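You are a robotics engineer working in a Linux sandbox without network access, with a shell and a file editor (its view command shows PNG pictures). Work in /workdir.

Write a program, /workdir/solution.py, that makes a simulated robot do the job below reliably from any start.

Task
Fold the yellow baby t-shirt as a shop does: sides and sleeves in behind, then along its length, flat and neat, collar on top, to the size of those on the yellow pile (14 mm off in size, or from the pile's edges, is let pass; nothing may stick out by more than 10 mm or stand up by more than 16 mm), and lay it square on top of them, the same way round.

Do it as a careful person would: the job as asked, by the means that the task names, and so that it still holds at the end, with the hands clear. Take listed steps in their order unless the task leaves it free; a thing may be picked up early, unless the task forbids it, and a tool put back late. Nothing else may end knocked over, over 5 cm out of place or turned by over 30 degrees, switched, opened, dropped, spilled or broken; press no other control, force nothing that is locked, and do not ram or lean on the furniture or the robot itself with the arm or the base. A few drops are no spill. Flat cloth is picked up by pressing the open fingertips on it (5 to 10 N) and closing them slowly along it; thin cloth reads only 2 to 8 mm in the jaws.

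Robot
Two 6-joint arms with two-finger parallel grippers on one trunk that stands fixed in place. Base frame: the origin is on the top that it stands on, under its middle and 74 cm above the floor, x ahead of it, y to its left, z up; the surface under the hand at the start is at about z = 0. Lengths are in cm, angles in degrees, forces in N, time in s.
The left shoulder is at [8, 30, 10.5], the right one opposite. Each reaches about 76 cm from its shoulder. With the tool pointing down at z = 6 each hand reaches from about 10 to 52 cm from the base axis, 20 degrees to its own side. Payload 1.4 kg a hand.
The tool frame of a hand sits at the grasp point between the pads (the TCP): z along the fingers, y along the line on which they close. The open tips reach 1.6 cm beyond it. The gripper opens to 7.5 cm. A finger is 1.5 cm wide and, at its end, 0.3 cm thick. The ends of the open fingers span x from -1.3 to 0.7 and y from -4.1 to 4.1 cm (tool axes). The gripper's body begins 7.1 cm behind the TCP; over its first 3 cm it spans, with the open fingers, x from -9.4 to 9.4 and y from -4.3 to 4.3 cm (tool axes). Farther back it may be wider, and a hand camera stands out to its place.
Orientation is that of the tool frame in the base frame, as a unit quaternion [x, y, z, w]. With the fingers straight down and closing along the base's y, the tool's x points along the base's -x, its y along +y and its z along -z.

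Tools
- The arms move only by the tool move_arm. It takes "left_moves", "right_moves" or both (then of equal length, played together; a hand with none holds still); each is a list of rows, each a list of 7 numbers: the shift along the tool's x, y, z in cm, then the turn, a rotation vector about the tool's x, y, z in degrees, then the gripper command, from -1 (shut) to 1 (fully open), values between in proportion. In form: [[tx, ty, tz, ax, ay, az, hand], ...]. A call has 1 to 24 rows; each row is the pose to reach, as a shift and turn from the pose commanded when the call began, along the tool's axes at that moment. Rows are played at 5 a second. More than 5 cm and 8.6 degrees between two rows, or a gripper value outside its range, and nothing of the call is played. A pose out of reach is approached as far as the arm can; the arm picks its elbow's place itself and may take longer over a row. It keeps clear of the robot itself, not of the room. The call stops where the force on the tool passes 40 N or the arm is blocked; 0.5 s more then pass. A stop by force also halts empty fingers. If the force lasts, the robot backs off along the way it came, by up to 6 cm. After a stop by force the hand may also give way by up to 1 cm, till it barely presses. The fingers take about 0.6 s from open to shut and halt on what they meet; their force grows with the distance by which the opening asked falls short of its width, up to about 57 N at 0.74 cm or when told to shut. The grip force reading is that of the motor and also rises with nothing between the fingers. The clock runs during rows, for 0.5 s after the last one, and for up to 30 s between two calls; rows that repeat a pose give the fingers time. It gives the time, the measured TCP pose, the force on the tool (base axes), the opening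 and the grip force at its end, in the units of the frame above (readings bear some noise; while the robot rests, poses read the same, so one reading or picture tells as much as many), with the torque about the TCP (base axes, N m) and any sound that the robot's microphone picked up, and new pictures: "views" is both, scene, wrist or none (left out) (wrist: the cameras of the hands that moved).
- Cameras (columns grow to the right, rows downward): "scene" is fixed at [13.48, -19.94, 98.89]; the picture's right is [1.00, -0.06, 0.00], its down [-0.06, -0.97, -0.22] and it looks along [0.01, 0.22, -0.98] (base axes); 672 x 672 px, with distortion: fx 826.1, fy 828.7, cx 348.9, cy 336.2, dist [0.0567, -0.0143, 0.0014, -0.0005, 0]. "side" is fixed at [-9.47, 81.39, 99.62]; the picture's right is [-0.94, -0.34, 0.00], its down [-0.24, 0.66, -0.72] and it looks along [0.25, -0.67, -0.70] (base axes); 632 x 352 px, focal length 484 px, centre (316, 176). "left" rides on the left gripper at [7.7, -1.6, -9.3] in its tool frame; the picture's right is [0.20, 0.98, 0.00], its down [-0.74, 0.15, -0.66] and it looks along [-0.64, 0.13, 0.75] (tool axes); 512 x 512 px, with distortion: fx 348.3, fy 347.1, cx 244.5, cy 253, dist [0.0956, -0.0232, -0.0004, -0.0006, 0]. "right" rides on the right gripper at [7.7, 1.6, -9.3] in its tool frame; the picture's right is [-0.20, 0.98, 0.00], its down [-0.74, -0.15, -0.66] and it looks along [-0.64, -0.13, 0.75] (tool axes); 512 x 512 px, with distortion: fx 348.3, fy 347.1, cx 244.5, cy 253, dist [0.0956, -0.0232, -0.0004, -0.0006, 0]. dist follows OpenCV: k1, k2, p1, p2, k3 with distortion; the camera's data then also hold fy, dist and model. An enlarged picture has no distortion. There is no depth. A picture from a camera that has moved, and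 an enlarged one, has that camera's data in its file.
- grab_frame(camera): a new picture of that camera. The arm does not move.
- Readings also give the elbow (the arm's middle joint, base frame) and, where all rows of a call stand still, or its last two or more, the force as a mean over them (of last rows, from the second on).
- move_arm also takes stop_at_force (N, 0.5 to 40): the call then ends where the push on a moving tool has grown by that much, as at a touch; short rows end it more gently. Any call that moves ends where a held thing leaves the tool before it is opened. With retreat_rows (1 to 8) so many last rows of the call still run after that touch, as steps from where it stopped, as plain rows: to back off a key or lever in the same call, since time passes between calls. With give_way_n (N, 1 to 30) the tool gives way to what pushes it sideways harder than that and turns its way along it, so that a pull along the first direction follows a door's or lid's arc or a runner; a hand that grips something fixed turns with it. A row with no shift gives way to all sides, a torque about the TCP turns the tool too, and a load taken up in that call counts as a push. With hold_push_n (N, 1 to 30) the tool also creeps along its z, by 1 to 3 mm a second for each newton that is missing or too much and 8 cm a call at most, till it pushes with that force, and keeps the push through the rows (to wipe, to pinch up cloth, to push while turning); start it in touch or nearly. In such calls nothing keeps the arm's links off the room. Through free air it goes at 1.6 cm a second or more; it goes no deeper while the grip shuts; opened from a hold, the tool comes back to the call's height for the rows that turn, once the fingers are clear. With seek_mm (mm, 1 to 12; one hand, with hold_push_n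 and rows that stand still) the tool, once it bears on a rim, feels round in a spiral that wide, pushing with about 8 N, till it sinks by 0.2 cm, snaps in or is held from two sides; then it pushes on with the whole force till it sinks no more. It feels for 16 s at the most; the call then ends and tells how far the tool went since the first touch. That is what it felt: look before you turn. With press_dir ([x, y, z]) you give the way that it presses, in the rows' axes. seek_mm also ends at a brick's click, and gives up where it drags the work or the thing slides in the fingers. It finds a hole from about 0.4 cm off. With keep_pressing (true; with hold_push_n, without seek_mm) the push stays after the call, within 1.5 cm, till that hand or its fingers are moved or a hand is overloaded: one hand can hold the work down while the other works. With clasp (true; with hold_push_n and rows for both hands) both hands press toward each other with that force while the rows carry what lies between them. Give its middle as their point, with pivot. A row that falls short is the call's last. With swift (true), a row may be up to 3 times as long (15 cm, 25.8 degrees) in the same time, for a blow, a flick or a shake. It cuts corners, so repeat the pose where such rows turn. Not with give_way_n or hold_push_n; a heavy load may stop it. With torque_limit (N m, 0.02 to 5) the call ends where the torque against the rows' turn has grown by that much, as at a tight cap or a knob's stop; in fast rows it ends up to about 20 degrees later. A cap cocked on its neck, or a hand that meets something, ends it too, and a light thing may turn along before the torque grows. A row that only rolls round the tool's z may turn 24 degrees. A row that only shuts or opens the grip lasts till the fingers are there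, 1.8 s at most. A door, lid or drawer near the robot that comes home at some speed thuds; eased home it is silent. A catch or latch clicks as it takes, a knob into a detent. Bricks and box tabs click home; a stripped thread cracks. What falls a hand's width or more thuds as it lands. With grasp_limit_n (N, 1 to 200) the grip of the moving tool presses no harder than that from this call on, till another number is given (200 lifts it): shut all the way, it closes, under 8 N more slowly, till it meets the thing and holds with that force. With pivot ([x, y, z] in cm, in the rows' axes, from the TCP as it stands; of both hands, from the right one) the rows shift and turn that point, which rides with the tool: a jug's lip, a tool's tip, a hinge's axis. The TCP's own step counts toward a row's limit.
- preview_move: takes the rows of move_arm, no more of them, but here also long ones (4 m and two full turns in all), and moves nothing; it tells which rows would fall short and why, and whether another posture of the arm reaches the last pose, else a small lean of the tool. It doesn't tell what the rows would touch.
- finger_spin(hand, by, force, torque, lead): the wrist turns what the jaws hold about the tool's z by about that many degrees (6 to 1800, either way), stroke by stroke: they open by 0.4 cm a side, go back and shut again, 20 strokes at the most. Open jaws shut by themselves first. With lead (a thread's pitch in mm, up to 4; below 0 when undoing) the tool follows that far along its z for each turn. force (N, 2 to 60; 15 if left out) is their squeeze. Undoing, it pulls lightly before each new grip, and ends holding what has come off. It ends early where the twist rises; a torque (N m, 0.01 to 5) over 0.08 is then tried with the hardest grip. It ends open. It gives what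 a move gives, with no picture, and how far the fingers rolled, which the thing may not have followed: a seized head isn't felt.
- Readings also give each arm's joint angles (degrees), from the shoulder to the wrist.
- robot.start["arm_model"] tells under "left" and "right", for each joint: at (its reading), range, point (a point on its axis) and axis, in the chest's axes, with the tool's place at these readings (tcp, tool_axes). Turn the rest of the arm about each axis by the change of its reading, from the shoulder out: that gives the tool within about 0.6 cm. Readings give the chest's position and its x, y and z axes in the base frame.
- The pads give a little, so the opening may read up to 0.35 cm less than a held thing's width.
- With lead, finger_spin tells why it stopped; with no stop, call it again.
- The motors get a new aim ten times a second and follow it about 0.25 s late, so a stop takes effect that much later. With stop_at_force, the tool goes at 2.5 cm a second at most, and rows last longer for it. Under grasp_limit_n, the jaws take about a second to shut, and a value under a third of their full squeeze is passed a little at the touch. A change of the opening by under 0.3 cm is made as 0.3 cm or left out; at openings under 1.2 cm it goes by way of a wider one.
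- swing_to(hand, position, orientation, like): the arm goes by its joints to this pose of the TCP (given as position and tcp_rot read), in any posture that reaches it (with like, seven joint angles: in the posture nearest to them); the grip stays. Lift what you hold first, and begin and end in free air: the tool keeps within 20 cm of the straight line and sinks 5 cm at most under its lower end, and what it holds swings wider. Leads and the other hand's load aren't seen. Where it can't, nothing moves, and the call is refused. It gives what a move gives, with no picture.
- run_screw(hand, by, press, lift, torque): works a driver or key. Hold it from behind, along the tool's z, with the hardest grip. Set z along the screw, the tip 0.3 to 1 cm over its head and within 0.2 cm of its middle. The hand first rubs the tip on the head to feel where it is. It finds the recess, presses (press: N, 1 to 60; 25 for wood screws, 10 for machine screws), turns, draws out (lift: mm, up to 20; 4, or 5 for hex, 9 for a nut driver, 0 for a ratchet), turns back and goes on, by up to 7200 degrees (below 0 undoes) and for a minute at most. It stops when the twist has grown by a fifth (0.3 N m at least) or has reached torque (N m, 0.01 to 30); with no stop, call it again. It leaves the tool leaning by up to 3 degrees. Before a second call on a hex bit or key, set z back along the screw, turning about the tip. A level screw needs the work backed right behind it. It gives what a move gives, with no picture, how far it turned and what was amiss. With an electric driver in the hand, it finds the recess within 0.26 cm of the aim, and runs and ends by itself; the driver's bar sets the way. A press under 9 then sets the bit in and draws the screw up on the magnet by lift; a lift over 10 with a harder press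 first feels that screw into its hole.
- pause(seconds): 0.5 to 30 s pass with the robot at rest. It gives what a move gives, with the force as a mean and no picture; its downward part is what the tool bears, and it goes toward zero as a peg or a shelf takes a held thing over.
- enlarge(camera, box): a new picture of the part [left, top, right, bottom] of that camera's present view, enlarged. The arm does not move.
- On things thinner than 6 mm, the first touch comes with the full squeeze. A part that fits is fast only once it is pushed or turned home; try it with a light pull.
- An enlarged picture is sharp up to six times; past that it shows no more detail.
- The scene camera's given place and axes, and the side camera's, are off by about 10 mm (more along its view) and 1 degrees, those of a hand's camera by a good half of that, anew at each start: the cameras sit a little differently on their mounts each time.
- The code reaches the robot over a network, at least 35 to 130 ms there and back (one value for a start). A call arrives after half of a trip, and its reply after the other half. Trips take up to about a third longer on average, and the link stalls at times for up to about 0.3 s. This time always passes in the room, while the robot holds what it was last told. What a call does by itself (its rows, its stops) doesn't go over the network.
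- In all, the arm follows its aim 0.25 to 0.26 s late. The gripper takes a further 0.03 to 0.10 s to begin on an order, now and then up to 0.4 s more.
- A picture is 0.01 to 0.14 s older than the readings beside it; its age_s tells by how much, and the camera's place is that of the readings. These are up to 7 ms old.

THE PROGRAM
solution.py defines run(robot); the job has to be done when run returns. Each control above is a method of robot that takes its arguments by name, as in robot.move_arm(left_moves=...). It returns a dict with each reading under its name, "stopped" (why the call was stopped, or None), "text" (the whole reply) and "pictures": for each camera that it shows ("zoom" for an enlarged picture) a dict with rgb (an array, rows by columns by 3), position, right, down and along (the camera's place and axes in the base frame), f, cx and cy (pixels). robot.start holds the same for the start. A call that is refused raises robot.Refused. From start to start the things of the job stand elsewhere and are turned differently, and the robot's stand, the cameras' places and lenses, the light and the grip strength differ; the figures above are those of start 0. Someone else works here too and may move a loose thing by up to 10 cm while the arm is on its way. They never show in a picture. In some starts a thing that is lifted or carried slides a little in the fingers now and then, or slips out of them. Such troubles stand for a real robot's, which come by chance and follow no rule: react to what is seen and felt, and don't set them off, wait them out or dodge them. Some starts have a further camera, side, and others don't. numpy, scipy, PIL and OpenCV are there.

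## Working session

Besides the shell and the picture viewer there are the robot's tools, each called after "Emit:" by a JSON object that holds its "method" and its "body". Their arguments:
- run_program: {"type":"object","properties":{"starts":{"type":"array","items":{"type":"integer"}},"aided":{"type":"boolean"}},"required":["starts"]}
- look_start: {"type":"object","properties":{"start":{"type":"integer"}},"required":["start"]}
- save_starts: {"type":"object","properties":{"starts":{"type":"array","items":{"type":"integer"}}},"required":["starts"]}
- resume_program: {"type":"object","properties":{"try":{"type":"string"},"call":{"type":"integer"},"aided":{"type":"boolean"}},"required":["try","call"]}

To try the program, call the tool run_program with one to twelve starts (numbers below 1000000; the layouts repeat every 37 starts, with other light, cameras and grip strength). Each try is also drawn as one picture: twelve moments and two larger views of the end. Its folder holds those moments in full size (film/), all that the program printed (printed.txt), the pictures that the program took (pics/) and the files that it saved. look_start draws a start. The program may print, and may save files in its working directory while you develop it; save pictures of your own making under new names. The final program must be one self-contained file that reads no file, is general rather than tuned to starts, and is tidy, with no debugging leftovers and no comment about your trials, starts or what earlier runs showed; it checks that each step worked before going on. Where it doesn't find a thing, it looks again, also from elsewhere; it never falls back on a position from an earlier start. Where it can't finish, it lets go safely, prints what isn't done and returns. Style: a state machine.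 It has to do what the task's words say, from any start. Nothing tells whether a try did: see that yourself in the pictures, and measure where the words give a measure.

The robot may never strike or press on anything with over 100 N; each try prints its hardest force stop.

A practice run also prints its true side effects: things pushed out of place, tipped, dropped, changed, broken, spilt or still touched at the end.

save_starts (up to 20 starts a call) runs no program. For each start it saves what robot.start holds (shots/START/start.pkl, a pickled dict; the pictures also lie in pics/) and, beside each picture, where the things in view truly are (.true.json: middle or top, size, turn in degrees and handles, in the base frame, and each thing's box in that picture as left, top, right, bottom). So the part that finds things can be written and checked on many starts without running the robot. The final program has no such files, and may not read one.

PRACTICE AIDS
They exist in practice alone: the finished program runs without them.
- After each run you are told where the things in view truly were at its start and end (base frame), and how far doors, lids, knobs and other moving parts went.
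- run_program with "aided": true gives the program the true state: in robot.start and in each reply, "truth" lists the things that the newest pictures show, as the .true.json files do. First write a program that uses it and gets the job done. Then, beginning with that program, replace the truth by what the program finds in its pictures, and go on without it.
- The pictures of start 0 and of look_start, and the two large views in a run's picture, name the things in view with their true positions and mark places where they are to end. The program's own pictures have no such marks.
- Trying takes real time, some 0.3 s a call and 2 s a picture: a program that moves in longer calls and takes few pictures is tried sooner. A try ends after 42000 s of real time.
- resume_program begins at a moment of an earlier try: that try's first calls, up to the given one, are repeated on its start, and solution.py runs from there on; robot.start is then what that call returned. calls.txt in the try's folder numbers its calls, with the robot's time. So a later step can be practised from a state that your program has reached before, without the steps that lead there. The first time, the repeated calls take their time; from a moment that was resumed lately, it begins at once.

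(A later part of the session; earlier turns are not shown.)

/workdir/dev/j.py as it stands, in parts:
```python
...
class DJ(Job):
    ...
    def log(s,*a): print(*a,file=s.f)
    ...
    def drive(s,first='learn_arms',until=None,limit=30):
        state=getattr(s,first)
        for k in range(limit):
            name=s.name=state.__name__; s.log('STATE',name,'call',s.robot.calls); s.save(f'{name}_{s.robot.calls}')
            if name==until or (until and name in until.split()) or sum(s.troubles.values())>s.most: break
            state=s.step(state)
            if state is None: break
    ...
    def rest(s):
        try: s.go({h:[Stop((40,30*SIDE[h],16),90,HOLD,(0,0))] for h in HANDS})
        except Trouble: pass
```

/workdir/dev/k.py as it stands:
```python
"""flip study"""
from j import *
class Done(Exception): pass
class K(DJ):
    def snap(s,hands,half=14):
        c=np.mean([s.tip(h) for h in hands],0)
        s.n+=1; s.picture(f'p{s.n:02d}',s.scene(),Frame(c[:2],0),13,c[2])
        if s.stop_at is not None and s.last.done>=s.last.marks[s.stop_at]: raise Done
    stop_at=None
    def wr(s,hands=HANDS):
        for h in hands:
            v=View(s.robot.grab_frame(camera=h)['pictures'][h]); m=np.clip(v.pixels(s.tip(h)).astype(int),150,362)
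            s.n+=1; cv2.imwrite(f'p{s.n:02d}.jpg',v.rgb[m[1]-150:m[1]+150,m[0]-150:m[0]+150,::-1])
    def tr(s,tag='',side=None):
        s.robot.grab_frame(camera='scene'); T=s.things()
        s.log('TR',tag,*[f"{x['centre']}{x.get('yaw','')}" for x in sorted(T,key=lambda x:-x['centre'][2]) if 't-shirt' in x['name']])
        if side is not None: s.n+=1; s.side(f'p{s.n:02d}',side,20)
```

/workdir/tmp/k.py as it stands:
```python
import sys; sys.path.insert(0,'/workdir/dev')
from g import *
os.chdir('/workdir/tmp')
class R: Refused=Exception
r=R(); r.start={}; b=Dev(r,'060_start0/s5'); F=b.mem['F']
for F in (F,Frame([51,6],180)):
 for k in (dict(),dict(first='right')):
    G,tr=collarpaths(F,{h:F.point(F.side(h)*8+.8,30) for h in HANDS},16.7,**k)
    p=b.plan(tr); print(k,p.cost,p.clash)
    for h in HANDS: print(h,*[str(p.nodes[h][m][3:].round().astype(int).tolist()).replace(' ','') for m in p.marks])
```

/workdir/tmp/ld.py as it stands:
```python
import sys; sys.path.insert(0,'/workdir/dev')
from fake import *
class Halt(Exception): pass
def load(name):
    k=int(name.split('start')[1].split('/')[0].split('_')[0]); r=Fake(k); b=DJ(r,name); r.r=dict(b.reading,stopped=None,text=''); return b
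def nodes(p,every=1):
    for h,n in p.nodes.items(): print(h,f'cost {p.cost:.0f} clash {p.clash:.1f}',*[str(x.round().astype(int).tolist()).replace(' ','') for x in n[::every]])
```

```bash
cd /workdir && cat src/hands.py
```

```text
from vision import *

# ---------------------------------------------------------------- handling cloth

EMPTY = .1
HOVER = 2.2
WIDE = 7.5
SCOOP_LEAN, FLIP_SKEW = 34, 17
CAMERA, SIGHT = np.array([7.7, -1.6, -9.3]), np.array([-.46, .09, .88])
PARK, CLEAR = np.array([15, 50, 14]), np.array([38, 14, 22])
SHOWING_PLACES = np.array([[38, 13, 11], [34, -3, 11], [19, 6, 11]])
DIAMOND = np.array([[1, 0, 0], [0, 1, 0], [-1, 0, 0], [0, -1, 0]])


class Grip:
    """Where a hand takes the cloth: a point on its edge, the way into it, how deep, and the fingers' lean that way."""

    firm, floor, creep, landing, least = TOUCH, -.8, .4, 6, EMPTY

    def __init__(self, point, inward, bite=2, opening=4, lean=0):
        self.point, self.inward, self.opening = np.array(point), np.array(inward), opening
        self.jaws, self.lean = bearing(inward), self.inward * lean
        self.sweep = at(self.inward * opening / 4, 0)
        self.held = self.point + self.inward * bite
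        self.shut = self.held - self.sweep[:2]

    def approach(self, hover=HOVER):
        """Stops high above the cloth, twice just over it for a look and a correction, and pressing on it."""
        over = Stop(at(self.shut, hover), self.jaws, self.firm, self.lean, 14)
        return [Stop(at(self.shut, 8), self.jaws), over, over,
                Stop(at(self.shut, self.floor), self.jaws, self.firm, self.lean, self.landing)]


class Scoop(Grip):
    """A leaning grip whose lower finger slides in under a thick edge while the upper one comes straight down."""

    firm, floor, creep, landing = LEVEL, -.4, 0, 3.5

    def __init__(self, point, inward, depth, lean, least):
        cosine, sine = heading(lean)
        opening = (depth + 1.2) / cosine
        super().__init__(point, inward, depth, opening, lean)
        self.sweep, self.shut = at(self.inward * cosine, -sine) * opening / 2, self.held
        self.least = least


def arc(start, end, jaws, rise, rest, swing=0, tilt=0, lean=0, roll=0):
    """Stops that carry a held edge over in a bow."""
    middle, way, radius = (start + end) / 2, unit(end - start), distance(start, end) / 2
    return [Stop(at(middle - way * radius * np.cos(np.pi * share) + swing * np.sin(np.pi * share),
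                    .4 + (rest - .4) * share + rise * radius * np.sin(np.pi * share)),
                 jaws + roll * share, STEADY, lean - way * tilt * share, speed=14) for share in (.2, .4, .6, .8, 1)]


def leaving(stop, way):
    """Two stops that lead opened fingers off the cloth."""
    return [Stop(stop.tip + at(way, .3 * np.linalg.norm(way)), stop.jaws, STEADY, stop.lean, speed=10),
            Stop(stop.tip + at(1.7 * way, 6), stop.jaws, HOLD, .7 * stop.lean)]


def rubbing(poses):
    """A path on which the fingertips come down, press along some poses (place, jaws' line) and go up again."""
    (start, first), (end, last) = poses[0], poses[-1]
    return [Stop(start + (0, 0, 8), first), Stop(start + (0, 0, 4), first, TOUCH, speed=14),
            Stop(start, first, TOUCH, speed=4), *(Stop(point, jaws, TOUCH, speed=8) for point, jaws in poses[1:]),
            Stop(end + (0, 0, 8), last, HOLD)]


def side_scoops(shape, frame, along, depth, lean, skew, least=EMPTY):
    """Scoops on both side edges, their fingers turned by skew away from the collar."""
    sides = {h: frame.side(h) * frame.left for h in HANDS}
    return {h: Scoop(shape.edge(frame.point(0, along), side), heading(skew) @ [-side, -frame.up], depth, lean, least)
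            for h, side in sides.items()}


def tipped(frame, across, along, height, raised, slope, speed):
    """A stop for a hand holding a side of face-down cloth whose collar end is raised about the frame's across line.

    The fingers point into the cloth at a slope out of its plane, so the cloth bends at the jaws but is not twisted.
    """
    lengthwise, face = (heading(raised - turn) @ [at(frame.up, 0), [0, 0, 1]] for turn in (0, 90))
    inward = heading(FLIP_SKEW) @ [at(-np.sign(across) * frame.left, 0), -lengthwise]
    fingers, width = heading(slope) @ [inward, face], np.cross(face, inward)
    yaw, *lean = tool_turns(Rotation.from_matrix(np.c_[width, np.cross(fingers, width), fingers]))
    return Stop(at(frame.point(across, along), height), yaw - 90, EXACT, lean, speed)


class Hands(Motion):
    """Looking, pinching and pressing."""

    def __init__(self, robot):
        super().__init__(robot)
        self.calibration = Calibration(robot.start["pictures"]["scene"])
        self.mount = {h: np.zeros(3) for h in HANDS}

    def park(self):
        """Both arms out to their sides, clear of the scene camera's view."""
        places = {h: PARK * [1, SIDE[h], 1] for h in HANDS}
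        paths = {h: [Stop(at(self.aim[h], max(self.aim[h][2], 13)), self.aim[h][3] + 90, LOOSE, self.aim[h][4:] / 2),
                     Stop(places[h])] for h in HANDS if distance(self.aim[h][:3], places[h]) > 2}
        if paths:
            self.go(paths)
        self.settle()

    def scene(self):
        view = self.calibration.view(self.robot.grab_frame(camera="scene")["pictures"]["scene"])
        for hand in HANDS:
            view.blank_balls(self.balls(hand, self.aim[hand])[0, 6:], RADII[6:] + .5)
        return view

    def calibrate(self, hand):
        """Show the shut fingertips to the scene camera in several postures, to learn the errors of the arm."""
        self.park()
        empty, joints, pixels = self.scene(), [], []
        for i, place in enumerate(SHOWING_PLACES * [1, SIDE[hand], 1]):
            for turn in (-1) ** i * np.array([-70, -15, 15, 70]):
                way = self.arm[hand].radial(place) + turn
                self.go({hand: [Stop(place, way + 180 * (turn > 0), AIMED, 55 * heading(way))]}, opening=0)
                tip, fingers = self.tip(hand), at(heading(way), -.7)
                pixel = sighted_tip(self.scene(), empty, tip, fingers) if empty.sees(tip + 4 * DIAMOND) else None
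                if pixel is not None:
                    joints.append(self.joints(hand)[0])
                    pixels.append(pixel)
        errors, agreeing = arm_errors(self.model[hand], empty, np.array(joints), pixels) if pixels else (None, 0)
        if agreeing < 10: self.log("NOTE cal", hand[0], agreeing, len(pixels))
        if agreeing < 5:
            raise Trouble(f"the {hand} fingertips are not seen")
        self.correct(hand, errors)

    def wrist(self, hand):
        """The view of a hand's camera after the last move, set right by the fingertips in it."""
        view = View(self.reading.get("pictures", {}).get(hand) or self.robot.grab_frame(camera=hand)["pictures"][hand])
        (tip, rotation), (true_tip, true_rotation) = self.read_pose(hand), self.arm[hand].forward(self.joints(hand))
        error = mount_error(view, tip[0] - rotation[0].apply(TIP), rotation[0], self.opening(hand))
        if error is not None:
            self.mount[hand] = error
        view = view.moved(np.r_[self.mount[hand] @ view.axes, 0, 0, 0])
        return view.moved(np.r_[true_tip[0] - tip[0], (true_rotation * rotation.inv())[0].as_rotvec(degrees=True)], tip[0])

    def overlook(self, point):
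        """The view of the nearer hand's camera from straight above a point, as high as the arm can hold it."""
        hand = "left" if point[1] > 5 else "right"
        point = point + max(25 - distance(point, self.arm[hand].base), 0) * unit(point - self.arm[hand].base)
        camera, sight = CAMERA * [1, SIDE[hand], 1] - TIP, SIGHT * [1, SIDE[hand], 1]
        level = Rotation.align_vectors([[0, 0, -1]], [sight])[0]
        rotations = Rotation.from_euler("z", np.arange(0, 360, 10)[:, None], degrees=True) * level
        for height in range(35, 24, -1):
            tips = at(point, height) - rotations.apply(camera)
            margin, balls = self.postures(hand, tips, rotations.as_matrix())
            room = np.minimum.reduce([margin / 3, body_gap(balls), rear_gap(balls[:, 0]) + 2,
                                      self.farthest - (balls[:, 0, :, 0] + RADII).max(1) + 2])
            if room.max() > 2.5:
                break
        best = np.argmax(room)
        yaw, *lean = tool_turns(rotations[best])
        self.go({hand: [Stop(tips[best], yaw - 90, AIMED, lean)]}, opening=WIDE, views="wrist")
        return self.wrist(hand)

    def offset(self, hand, shape):
        """How far the cloth near a hovering hand lies from where the scene picture had it."""
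        view, tip = self.wrist(hand).blank(self.pile, PILE_HALF + 1.5, PILE_HEIGHT + .5), self.tip(hand)
        doubt = 2 if shape.map.view.sees(tip + DIAMOND * 4) else 3
        _, shift, fit = register(view, tip, shape, 8, doubt)
        self.log('REG', hand, shift.round(1), round(fit, 2))
        return -shift if fit > .8 and np.linalg.norm(shift) < doubt else np.zeros(2)

    def confirm(self, shape):
        """Make sure that the cloth still lies where it was seen."""
        now = Map([self.scene()], shape.map.height)
        probes = shape.outline[shape.seen], shape.outward[shape.seen]
        inside, outside = (look_up(now.labels, probes[0] + depth * probes[1]) for depth in (-1.5, 1.5))
        before = look_up(shape.map.labels, probes[0] + 1.5 * probes[1])
        if np.mean((inside == TABLE) | ((outside == CLOTH) & (before == TABLE))) > .12:
            raise Trouble("the shirt has been moved")

    def plan_grips(self, paths, grips, pressing):
        """Plan with the hands where their jaws will shut, then set them back by the sweep until they press."""
        plan = self.plan(paths)
        for hand, grip in grips.items():
            plan.nodes[hand][1:plan.marks[pressing] + 1, :3] -= grip.sweep
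        return plan

    def take(self, paths, grips, shape, thin=True):
        """Pinch at the paths' fourth stop and return the rest; thin cloth is first checked with the wrist cameras."""
        self.play(self.plan_grips(paths, grips, 3), 1, opening=max(g.opening for g in grips.values()),
                  views="wrist" if thin else "none")
        self.confirm(shape)
        shifts = {h: at(self.offset(h, shape) + self.aim[h][:2] - self.tip(h)[:2], 0) if thin else 0 for h in grips}
        plan = self.plan_grips({h: [stop.shifted(shifts[h]) for stop in paths[h][2:]] for h in grips}, grips, 1)
        self.play(plan, 1)
        self.pinch(grips)
        return plan

    def fold_over(self, hand, edge, target, inward, shape, swing=0):
        """Pinch an edge of flat cloth and lay it over on a target."""
        grip, way = Grip(edge, inward), unit(target - edge)
        path = grip.approach() + arc(edge + .8 * way, target - .8 * way, grip.jaws, 1.1, 1, swing, 15)
        self.let_go(self.take({hand: path + leaving(path[-1], way)}, {hand: grip}, shape))

    def touch(self, hands, lag=.8):
        """Lower the hands until the table holds each back by about this much."""
        for _ in range(3):
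            missing = {h: lag - (self.tip(h)[2] - self.aim[h][2]) for h in hands}
            deeper = {h: (0, 0, -gap) for h, gap in missing.items() if gap > .35}
            if deeper:
                self.shift(deeper, rows=2)

    def pinch(self, grips):
        """Close pressing fingers along the cloth; where they hold too little, try again."""
        scooping = any(isinstance(g, Scoop) for g in grips.values())
        rows = 5 if scooping else 2
        for attempt in range(2 if scooping else 3):
            if attempt:
                self.shift({h: (0, 0, 0) for h in grips}, opening=max(g.opening for g in grips.values()))
                self.shift({h: at(g.creep * g.inward, 3) - g.sweep for h, g in grips.items()}, rows=2)
                self.shift({h: at(g.creep * g.inward, -3.1) for h, g in grips.items()}, rows=3)
            self.touch(grips)
            if scooping:
                self.send({h: np.r_[self.aim[h][:2], self.tip(h)[2] + .2, self.aim[h][3:]]
                           + np.linspace(0, np.r_[g.sweep[:2], .1, 0, 0, 0], 4) for h, g in grips.items()})
            self.shift({h: g.sweep * ([0, 0, 1] if scooping else 1) for h, g in grips.items()},
                       rows=rows, opening=0, over=rows)
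            grips = {h: g for h, g in grips.items() if self.opening(h) < g.least}
            if not grips:
                return
        raise Trouble("the fingers do not get hold of the cloth")

    def let_go(self, plan, opening=2):
        """Carry on to the last stop but two, open the fingers there, and lead them away."""
        self.play(plan, -3)
        self.shift({h: (0, 0, 0) for h in plan.nodes}, opening=opening)
        self.play(plan)

    def drag(self, way, height, turn=0, deeper=0):
        """Press open fingertips on something and draw it along, with the hand and jaws' line that suit best.

        An arm gives more the farther it reaches, so it may be sent that much deeper there.
        """
        lengths = np.r_[0, np.cumsum(np.linalg.norm(np.diff(way, axis=0), axis=1))]
        plans, shares = [], lengths / max(lengths[-1], 1e-6)
        for hand in (h for h in HANDS if distance(self.arm[h].base, way[0]) < 55):
            tips = [at(point, height - np.interp(distance(point, self.arm[hand].base), (20, 42), (0, deeper))) for point in way]
            for jaws in self.arm[hand].radial(np.mean(way, 0)) - turn / 2 + np.array([90, 45, 0, -45]):
                plans.append(self.plan({hand: rubbing(list(zip(tips, jaws + turn * shares)))}))
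        if not plans:
            raise Trouble("something lies out of reach")
        self.play(min(plans, key=lambda plan: plan.cost), opening=WIDE)

    def turn_spread(self, shape, middle, turn):
        """Press both hands on spread-out cloth, far apart, and turn it while drawing its middle to a place."""
        paths = {}
        for hand in HANDS:
            way = 90 * SIDE[hand] - turn / 2
            radius = np.clip(distance(shape.edge(shape.centre, heading(way)), shape.centre) - 3, 7, 11.5)
            jaws = self.arm[hand].radial(middle) + 90 - turn / 2
            paths[hand] = rubbing([(at(shape.centre + share * (middle - shape.centre) + radius * heading(way + share * turn), -.3),
                                    jaws + share * turn) for share in np.linspace(0, 1, 5)])
        self.go(paths, opening=5)

    def pressing(self, frame, spots, floor):
        """A plan for one hand that comes down at each of some places in a frame, or as near as the pole lets it."""
        points = frame.point(*np.transpose(spots))
        points[:, 0] = np.maximum(points[:, 0], 12)
        hand = min(HANDS, key=lambda h: abs(distance(self.arm[h].base, points.mean(0)) - 30))
        path = [Stop(at(points[0], floor + 8), frame.angle + 90)]
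        for point in points:
            path += [Stop(at(point, floor + height), frame.angle + 90, TOUCH, speed=speed)
                     for height, speed in ((4.5, 22), (0, 10), (-.05, 3), (4.5, 22))]
        return self.plan({hand: path})

    def pat(self, frame, spots, floor, opening):
        """Press cloth flat with two fingertips."""
        self.play(self.pressing(frame, spots, floor), opening=opening)

    def stretch(self, frame, spots, floor):
        """Draw slack out of cloth by spreading two pressing fingertips on it."""
        plan = self.pressing(frame, spots, floor)
        for i in range(len(spots)):
            self.play(plan, 4 * i + 2, opening=4.2)
            self.shift({h: (0, 0, 0) for h in plan.nodes}, rows=2, opening=WIDE, over=2)
            self.play(plan, 4 * i + 4)

    def lower(self, place):
        """Bring any cloth that hangs from the fingers down to the table, with the hands no farther apart."""
        if aloft := [h for h in HANDS if self.grip[h] < .5 and self.aim[h][2] > 4]:
            half = np.clip(distance(self.tip("left"), self.tip("right")) / 2 - .5, 5, 10) * (len(aloft) - 1)
            ends = {h: np.clip(place, (20, -6), (32, 6)) + (0, half * SIDE[h]) for h in aloft}
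            paths = {h: [Stop(at(end + (4, 0), 20)), Stop(at(end, 3), speed=12)] for h, end in ends.items()}
            self.go({h: paths.get(h, [Stop(PARK * [1, SIDE[h], 1])] * 2) for h in HANDS})

    def release(self):
        """Open the fingers and lift them off whatever they touch."""
        self.shift({h: (0, 0, 0) for h in HANDS}, rows=2, opening=2.5)
        if low := [h for h in HANDS if self.aim[h][2] < 12]:
            self.shift({h: np.r_[-2.5 * np.sin(np.radians(self.aim[h][4:])), 1] for h in low}, rows=2)
            self.shift({h: (0, 0, 4) for h in low}, rows=2)

    def part_arms(self):
        """Let the robot itself find a way for each arm to its side, the higher one first."""
        for hand in sorted(HANDS, key=lambda h: -self.aim[h][2]):
            self.aim[hand] = np.array([34, 34 * SIDE[hand], 22, 0, 25, 0], float)
            self.astray.add(hand)
            self.settle()
```

```bash
cd /workdir && cat > solution.py <<'E'
import sys; sys.path.insert(0,'/workdir/dev')
from k import *
def run(robot):
    b=K(robot,'120_start16/put_back_233'); b.n=0
    try: b.drive('put_back',limit=8)
    except Exception: b.log(traceback.format_exc()); print('CRASH')
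    b.rest()
E
```

```text
(no output)
```

Emit:
{"method": "resume_program", "body": {"try": "120_start16", "call": 233, "aided": true}}

```text
start 16: the program ran to its end; ended at 723 s after 31 calls; force stops 0; side effects: none; picture: runs/127_start16/film.png
truly, at the start (base frame, cm): yellow baby t-shirt middle [20.2, 4.6, 1.7], its own corners (two of the hem, then the upper outer ends) [[20.7, 8.9, 0.2], [18.1, 5.7, 0.2], [28.5, -1.2, 0.2], [13.0, 2.1, 1.2]], the middle of its top edge [16.5, 12.5, 0.3], 35% lying open; folded baby t-shirt middle [23.8, -21.9, 5.0], turned -61.0 degrees; folded baby t-shirt middle [24.3, -22.6, 3.0], turned -59.0 degrees; folded baby t-shirt middle [24.4, -21.6, 1.0], turned -62.0 degrees; camomile sample pack middle [24.5, 54.5, 1.2], turned -88.0 degrees; rose sample pack middle [15.0, 54.5, 1.2], turned -95.0 degrees; aloe sample pack middle [5.5, 54.5, 1.2], turned -86.0 degrees
truly, at the end (base frame, cm): yellow baby t-shirt middle [23.4, -21.9, 7.0], its own corners (two of the hem, then the upper outer ends) [[27.9, -15.7, 6.6], [30.9, -22.9, 7.0], [24.1, -17.7, 7.0], [29.0, -20.7, 6.8]], the middle of its top edge [32.2, -21.5, 6.6], 29% lying open; folded baby t-shirt middle [24.7, -21.0, 5.0], turned -71.0 degrees; folded baby t-shirt middle [25.0, -21.1, 3.0], turned -70.0 degrees; folded baby t-shirt middle [25.4, -20.3, 1.0], turned -73.0 degrees; camomile sample pack middle [24.5, 54.5, 1.2], turned -88.0 degrees; rose sample pack middle [15.0, 54.5, 1.2], turned -95.0 degrees
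truly, parts that move: teal sample box inner wall turns from 90 (shut) to 0 (open) degrees: -0 at the start, -0 to -0 on the way, -0 at the end; teal sample box wall top turns from 90 (shut) to 0 (open) degrees: -0 at the start, -0 to -0 on the way, -0 at the end; teal sample box front wall turns from 90 (shut) to 0 (open) degrees: -0 at the start, -0 to -0 on the way, -0 at the end; teal sample box left front ear turns from 90 (shut) to 0 (open) degrees: -0 at the start, -0 to -0 on the way, -0 at the end; teal sample box right front ear turns from 90 (shut) to 0 (open) degrees: -0 at the start, -0 to -0 on the way, -0 at the end; teal sample box left side turns from 90 (shut) to 0 (open) degrees: 0 at the start, 0 to 0 on the way, 0 at the end; teal sample box right side turns from 90 (shut) to 0 (open) degrees: 0 at the start, 0 to 0 on the way, 0 at the end
```

```bash
cd /workdir && grep -v '^  ' runs/127_start16/log.txt; ls runs/127_start16; cat dev/pics.py; python3 dev/pics.py 127_start16 1 2 3 4 2>&1 | tail -1
```

```text
STATE put_back call 233
PILE [37.7 -0.8] 357
STATE put_back call 237
PILE [ 25.8 -19.8] 23 ([25.7, -20.3, 5.0], 20.0)
STATE put_back call 241
PILE [ 24.6 -20.8] 26 ([24.8, -21.1, 5.0], 20.0)
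STATE touch_up call 243
NOTE end top 10.0 mid [-0.8 -1.4] neck [-3.4  6.8] c [6.1,-8.8] [-8.0,-8.7] [-9.5,5.4] [8.5,5.9] P [ 0.3 -0.1] 6 [-0.2,0.3] [0.4,1.0]
STATE finish call 260
NOTE end top 8.9 mid [-0.4 -1.5] neck [-2.9  6.9] c [6.3,-9.4] [-7.9,-9.0] [-9.3,5.7] [8.7,5.7] P [ 0.2 -0.1] 7 [-0.2,0.3] [0.4,0.9]
calls.txt
film
film.png
finish_260.pkl
log.txt
p01.jpg
p02.jpg
pics
printed.txt
put_back_233.pkl
put_back_237.pkl
put_back_241.pkl
solution.py
touch_up_243.pkl
import sys,cv2,numpy as np,glob,os
# pics.py RUN_startK n n n ...
s=int(os.environ.get('S',320)); T=[]
for n in sys.argv[2:]:
    f=glob.glob(f'/workdir/runs/{sys.argv[1]}/pics/{int(n):03d}_*.png')[0]; im=cv2.resize(cv2.imread(f),(s,s),interpolation=cv2.INTER_AREA); cv2.putText(im,n,(3,16),0,.5,(0,0,255),2); T.append(im)
c=min(len(T),int(os.environ.get('C',4))); T+=[0*T[0]]*(-len(T)%c)
cv2.imwrite('/workdir/tmp/a.jpg',np.vstack([np.hstack(T[i:i+c]) for i in range(0,len(T),c)]),[1,90])
IndexError: list index out of range
```

```bash
cd /workdir && ls runs/127_start16/pics; python3 -c "
import cv2,numpy as np
cv2.imwrite('tmp/a.jpg',np.hstack([cv2.imread(f'runs/127_start16/p0{i}.jpg') for i in (1,2)]))"; grep -E 'NOTE (laid|square|Q|V|K)' runs/120_start16/log.txt
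```

```text
278_right.json
278_right.png
280_scene.json
280_scene.png
284_scene.json
284_scene.png
288_scene.json
288_scene.png
289_scene.json
289_scene.png
308_scene.json
308_scene.png
NOTE K [16.4 18.2] -6
NOTE K [16.3 18.6] -6
NOTE K [16.3 18.7] -96
NOTE K [16.6 18.5] -182
NOTE K [16.5 18.3] -182
NOTE V [ 0.3 -0.1] -0.1
NOTE laid top 11.7 mid [ 0.  -0.8] neck [-2.   7.3] c [7.1,-7.5] [-7.3,-7.5] [-6.3,6.7] [7.6,5.9] p [0. 0.] 0
NOTE square top 9.0 mid [ 0.1 -0.4] neck [-3.   8.1] c [-7.4,-8.0] [-8.4,6.7] [8.5,6.3] [7.0,-7.9] p [0. 0.] 0
NOTE Q [-8.9 -8.5] [8.3 8.7] [-0.9 -4.5]
```

View /workdir/tmp/a.jpg

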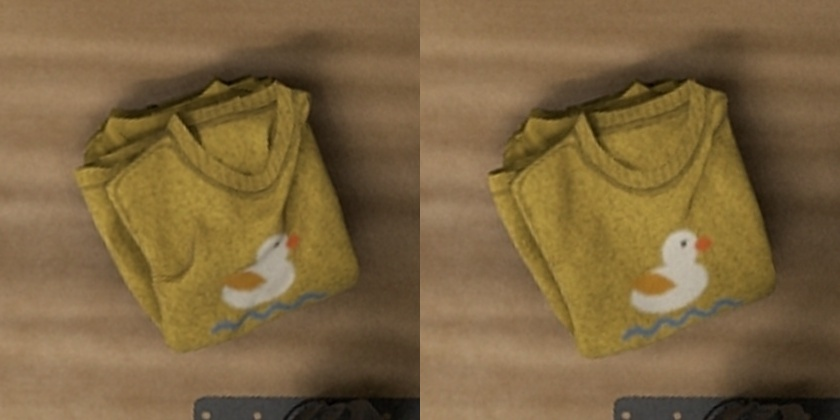

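```bash
cd /workdir && grep -v '^  ' runs/126_start16/log.txt | cut -c1-220; cat dev/fin.py; grep -h -E 'NOTE (end)' runs/11[0-9]_*/log.txt runs/120_*/log.txt | cut -c1-150
```

```text
NOTE end top 9.0 mid [ 0.1 -0.4] neck [-3.   8.1] c [-7.4,-8.0] [-8.4,6.7] [8.5,6.3] [7.0,-7.9] p [0. 0.] 0
TR drag [24.6, -20.4, 7.2] [25.2, -19.6, 5.0]-61.0 [25.5, -20.3, 3.0]-60.0 [25.7, -19.3, 1.0]-62.0
PILE [ 25.  -19.3] 32 ([25.2, -19.6, 5.0], 29.0)
NOTE end top 9.6 mid [-0.4 -0.9] neck [-3.   7.4] c [6.3,-8.5] [-7.7,-8.3] [-8.7,6.6] [8.5,6.1] P [ 0.4 -0. ] 3 [-0.8,-0.1] [0.0,0.6]
TR drag [36.5, -0.3, 7.1] [37.2, -0.2, 5.0]-100.0 [37.1, -1.6, 3.0]-98.0 [37.6, -1.3, 1.0]-101.0
PILE [36.9 -0.5] 351
NOTE end top 9.2 mid [ 0.2 -0.4] neck [-2.7  7.9] c [-7.1,-8.1] [-8.4,6.7] [8.9,6.6] [7.0,-8.0] p [0. 0.] 0
TR drag [17.7, 0.6, 7.1] [18.6, 0.8, 5.0]-88.0 [18.9, 0.2, 3.0]-87.0 [19.3, 0.6, 1.0]-89.0
PILE [18.8  0.4] 3
NOTE end top 9.2 mid [ 0.2 -1. ] neck [-2.5  7.2] c [7.2,-8.4] [-7.1,-8.7] [-8.1,6.1] [8.8,6.2] p [0. 0.] 0
TR drag [25.2, 31.8, 7.1] [26.0, 31.5, 5.0]-116.0 [25.6, 30.2, 3.0]-115.0 [26.2, 30.7, 1.0]-118.0
PILE [26.1 31. ] 334 ([26.0, 31.5, 5.0], -26.0)
NOTE end top 9.3 mid [-0.1 -0.9] neck [-2.6  7.5] c [-7.7,-8.4] [-8.2,6.5] [8.7,6.3] [6.7,-8.3] P [-0.4  0.3] 0 [-1.3,0.2] [-0.6,0.5]
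import sys,glob,os,cv2,numpy as np,re
# fin.py RUN : packet before the flip, and the shirt after smoothing
T=[[],[]]; s=int(os.environ.get('S',215))
for r in sorted(glob.glob(f'/workdir/runs/{sys.argv[1]}*'),key=lambda r:int(r.split("start")[-1].split("_")[0])):
    n=0; pk=sq=None; st=''
    for l in open(r+'/log.txt'):
        w=l.split()
        if l.startswith('STATE'): st=w[1]
        if l.startswith('SHIRT'): n=int(w[1]); pk=n if st=='stack' else pk
        if l.startswith('OVER') or re.match('NOTE (laid|square|end)',l): n+=1
        if l.startswith('NOTE square'): sq=n
    if sq:
        for row,k in zip(T,(pk,sq)):
            im=cv2.resize(cv2.imread(f'{r}/p{k:02d}.jpg')[35:-35,35:-35],(s,s),interpolation=cv2.INTER_AREA); cv2.putText(im,f'{r.split("start")[-1]}p{k}',(3,16),0,.5,(0,0,255),2); row.append(im)
cv2.imwrite('/workdir/tmp/a.jpg',np.vstack([np.hstack(t) for t in T]),[1,92])
NOTE end top 9.0 mid [0.4 0. ] neck [0.7 8.6] c [7.6,-7.0] [-6.2,-7.1] [-7.9,8.0] [7.3,8.7] P [0.5 1.2] 4
NOTE end top 9.3 mid [ 0.  -3.1] neck [-1.5  7.6] c [-5.6,-10.2] [-7.0,6.4] [7.3,5.7] [6.7,-9.6] P [-0.3 -1.8] 1
NOTE end top 9.5 mid [-1.2  0.2] neck [-1.1  8.6] c [-8.6,-7.0] [-8.3,9.1] [6.3,8.4] [5.4,-7.2] P [-0.3  0.3] 10
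NOTE end top 9.2 mid [ 0.2 -1.8] neck [0.1 7.2] c [-7.1,-8.7] [-6.3,7.1] [7.7,5.5] [6.9,-9.2] P [-0.4 -1. ] 2 [-0.8,0.3] [0.5,0.7]
NOTE end top 9.1 mid [-0.2 -0.5] neck [0.1 8.7] c [6.5,-8.3] [-7.3,-7.8] [-7.1,7.7] [8.2,6.2] P [-1.2  0.6] 7 [0.4,0.6] [0.4,1.2]
NOTE end top 9.2 mid [ 0.1 -0.9] neck [-0.1  7.9] c [-7.0,-7.6] [-6.8,7.7] [7.6,5.8] [6.8,-7.9] P [-0.5 -0.4] 2 [-1.3,0.6] [-0.3,1.1]
NOTE end top 9.4 mid [ 0.1 -0.3] neck [-0.2  9.3] c [-6.0,-8.5] [-4.3,9.8] [7.0,8.5] [7.0,-7.8] P [-0.7  0.3] 3 [-1.5,0.5] [-0.5,0.9]
NOTE end top 9.3 mid [-1.3 -0.8] neck [-1.1  8.6] c [-8.9,-7.5] [-7.4,7.8] [6.8,6.4] [5.3,-8.8] P [-1.3 -0.1] 4 [-1.3,0.1] [-0.4,0.3]
NOTE end top 9.1 mid [ 0.1 -0.8] neck [-0.3  7.7] c [-6.4,-8.5] [-6.9,6.8] [7.0,6.5] [7.2,-7.6] P [ 0.4 -0.1] -2 [-0.7,0.2] [0.1,0.5]
NOTE end top 9.8 mid [-0.5 -0.7] neck [-1.4  7.2] c [6.6,-7.5] [-7.4,-8.6] [-8.3,6.1] [6.9,6.5] P [0.1 0.3] -7 [-0.5,0.4] [1.1,2.2]
NOTE end top 9.3 mid [ 0.4 -0.7] neck [-0.   7.9] c [-6.1,-8.7] [-7.8,6.1] [7.5,7.4] [7.1,-8.4] P [ 1.4 -0.1] 0 [-0.2,0.4] [1.0,0.7]
NOTE end top 9.6 mid [ 0.3 -1.7] neck [-2.8  5. ] c [-7.2,-9.4] [-7.8,5.1] [7.6,6.4] [8.1,-8.6] P [ 0.9 -0.3] 0 [-0.7,0.1] [0.2,0.4]
NOTE end top 9.2 mid [ 0.1 -0.7] neck [-0.7  8.5] c [-6.8,-8.0] [-8.5,5.4] [6.9,7.0] [6.5,-7.9] P [-0.4  0.5] -1 [-0.8,0.3] [0.3,0.6]
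NOTE end top 9.4 mid [-0.3 -1.2] neck [-1.3  7. ] c [7.2,-7.6] [-6.5,-9.0] [-7.5,6.2] [6.5,6.9] P [-0.1 -0.7] -5 [0.4,0.4] [0.8,0.8]
NOTE end top 9.5 mid [-0.4 -0.8] neck [-0.7  8.2] c [-6.6,-8.1] [-8.6,6.2] [5.8,7.4] [7.2,-8.0] P [-0.7  0.3] -4 [-1.1,0.4] [-1.1,1.2]
NOTE end top 7.5 mid [ 21.1 -11.7] neck [14.6 -6. ] c [17.6,-20.9] [10.0,-10.4] [25.1,-2.1] [29.0,-13.4] p [0. 0.] 0 [-0.2,-0.3] [17.4,-8.3] [15.9,-8.
NOTE end top 9.1 mid [-1.2 -0.5] neck [-2.2  7.8] c [6.4,-8.0] [-8.4,-7.9] [-8.9,7.1] [7.6,6.2] P [-1.7 -0.1] 0 [0.2,0.8] [0.7,2.0]
NOTE end top 9.2 mid [-0.  -1.1] neck [-0.2  7.6] c [-7.5,-8.5] [-7.5,6.4] [8.2,6.1] [7.7,-8.5] P [ 0.1 -1.1] -2 [-0.6,0.3] [-0.0,0.8]
NOTE end top 8.8 mid [ 0.3 -0.4] neck [0.5 9.4] c [8.1,-8.5] [-8.2,-8.0] [-7.7,8.4] [7.7,7.8] P [ 0.9 -0.7] 0 [2.0,0.7] [2.3,1.1]
```

```bash
cd /workdir; ls runs | sed 's/_start.*//' | sort -n | uniq -c | tail -25 | tr '\n' ' '
```

```text
      1 103       1 104       1 105       4 106       6 107       6 108       6 109       1 110       1 111       1 112       8 113       8 114       8 115       8 116      12 117      12 118       2 119       6 120       1 121       1 122       1 123       1 124       1 125       1 126       1 127 
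```

```bash
cd /workdir && cat tmp/d20.py; cat > dev/neck.py <<'E'
import sys,glob,re
for run in sys.argv[1:]:
  for r in sorted(glob.glob(f'/workdir/runs/{run}_*')):
    try: L=open(r+'/log.txt').read().split('\n')
    except: continue
    out=[]
    for l in L:
        m=re.match(r'NOTE (laid|square|end) top (\S+) mid \[(.*?)\] neck \[(.*?)\] c (\S+) (\S+) (\S+) (\S+)',l)
        if m:
            c=sorted([eval(x) for x in m.groups()[4:]],key=lambda p:p[1]); up=sorted(p[0] for p in c[2:]); lo=sorted(p[0] for p in c[:2])
            out.append(f"{m[1][0]} z{m[2]} m{m[3].split()[0]},{m[3].split()[1]} n{m[4].split()[0]} u{up[0]},{up[1]}")
    if out: print(r.split('/')[-1].replace('_start',':'),' | '.join(out[-3:]))
E
python3 dev/neck.py 117 118 120
```

```text
from ld import *
import glob,re
for r in sys.argv[1:]:
    out=[]
    for f in sorted(glob.glob(f'/workdir/runs/{r}/*.pkl'),key=lambda f:int(re.findall(r'(\d+)\.pkl',f)[0])):
        st=f.split('/')[-1][:-4]
        if not re.match('fold_side|press_sides|turn_packet|fetch_pile|square_up',st): continue
        d=pickle.load(open(f,'rb')); t=d['truth']; t=t['things'] if isinstance(t,dict) else t
        x=[x for x in t if x['name'].startswith('yellow baby')]
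        F=d['pile'] if st.startswith('square') else d['frame']
        if x: out.append(f"{st[:7]} {F.local(x[0]['neck'][:2])[0]:.1f}/{F.local(x[0]['centre'][:2])[0]:.1f}")
    print(r,*out[-9:],sep=' | ')
117:10 l z11.5 m-0.,-0.9 n-0.1 u-4.5,6.0 | s z8.9 m0.3,-0.9 n-0.4 u-7.0,7.0 | e z9.1 m0.1,-0.8 n-0.3 u-6.9,7.0
117:29 l z12.6 m-0.3,-0.8 n-1.6 u-7.3,6.6 | s z9.8 m0.1,-0.6 n-0.6 u-7.4,7.7 | e z9.8 m-0.5,-0.7 n-1.4 u-8.3,6.9
117:5 l z11.8 m0.4,-0.7 n-1.4 u-6.8,7.8 | s z9.1 m0.4,-0.7 n-0.3 u-8.0,8.8 | e z9.3 m0.4,-0.7 n-0. u-7.8,7.5
118:14 l z11.3 m1.5,-2.5 n-0.8 u-6.1,7.7 | s z9.2 m3.6,-2.3 n0.4 u-3.4,7.8
118:21 l z10.5 m0.3,-1.7 n-3.3 u-7.6,7.5 | s z9.6 m0.1,-1.7 n-2.9 u-8.0,7.6 | e z9.6 m0.3,-1.7 n-2.8 u-7.8,7.6
118:25 l z11.6 m0.3,-0.7 n0.3 u-5.7,7.1 | s z8.8 m0.2,-0.7 n-0.6 u-8.3,7.2 | e z9.2 m0.1,-0.7 n-0.7 u-8.5,6.9
118:3 l z11.5 m-0.3,-1.2 n-3.3 u-7.0,6.3 | s z9.1 m-0.6,-1.1 n-1.9 u-7.9,6.3 | e z9.4 m-0.3,-1.2 n-1.3 u-7.5,6.5
118:32 l z10.5 m0.3,-0.3 n-1.2 u-4.3,6.8 | s z9.3 m0.1,-0.1 n-0.8 u-7.6,7.1
118:36 l z9.4 m-0.,0.2 n-3.3 u-8.0,3.9 | l z9.3 m-0.1,0.3 n-3.5 u-8.7,3.8 | l z9.3 m-0.3,0.3 n-3.6 u-9.2,3.7
118:9 l z11.0 m0.5,-0.8 n-0.2 u-7.3,6.0 | s z9.1 m-0.7,-0.8 n-0.8 u-8.7,5.8 | e z9.5 m-0.4,-0.8 n-0.7 u-8.6,5.8
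120:16 l z11.7 m0.,-0.8 n-2. u-6.3,7.6 | s z9.0 m0.1,-0.4 n-3. u-8.4,8.5 | e z7.5 m21.1,-11.7 n14.6 u10.0,25.1
120:32 l z9.0 m-0.4,-0.3 n-1.4 u-8.1,8.2 | s z9.1 m-0.6,-0.4 n-1.7 u-8.4,8.1 | e z9.1 m-1.2,-0.5 n-2.2 u-8.9,7.6
120:35 l z10.6 m1.1,-0.9 n2.2 u-5.9,8.8 | s z9.2 m0.9,-0.9 n0.5 u-6.8,9.5 | e z9.2 m-0.,-1.1 n-0.2 u-7.5,8.2
120:36 l z8.9 m0.1,-0.5 n-0.2 u-6.9,7.0 | s z8.7 m0.2,-0.6 n0.1 u-7.8,7.7 | e z8.8 m0.3,-0.4 n0.5 u-7.7,7.7
```

```bash
cd /workdir && S=260 python3 dev/fin.py 120; cp tmp/a.jpg tmp/b.jpg; S=200 python3 dev/fin.py 118; python3 -c "
import cv2,numpy as np
a=cv2.imread('tmp/a.jpg'); print(a.shape)"
```

```text
(400, 1200, 3)
```

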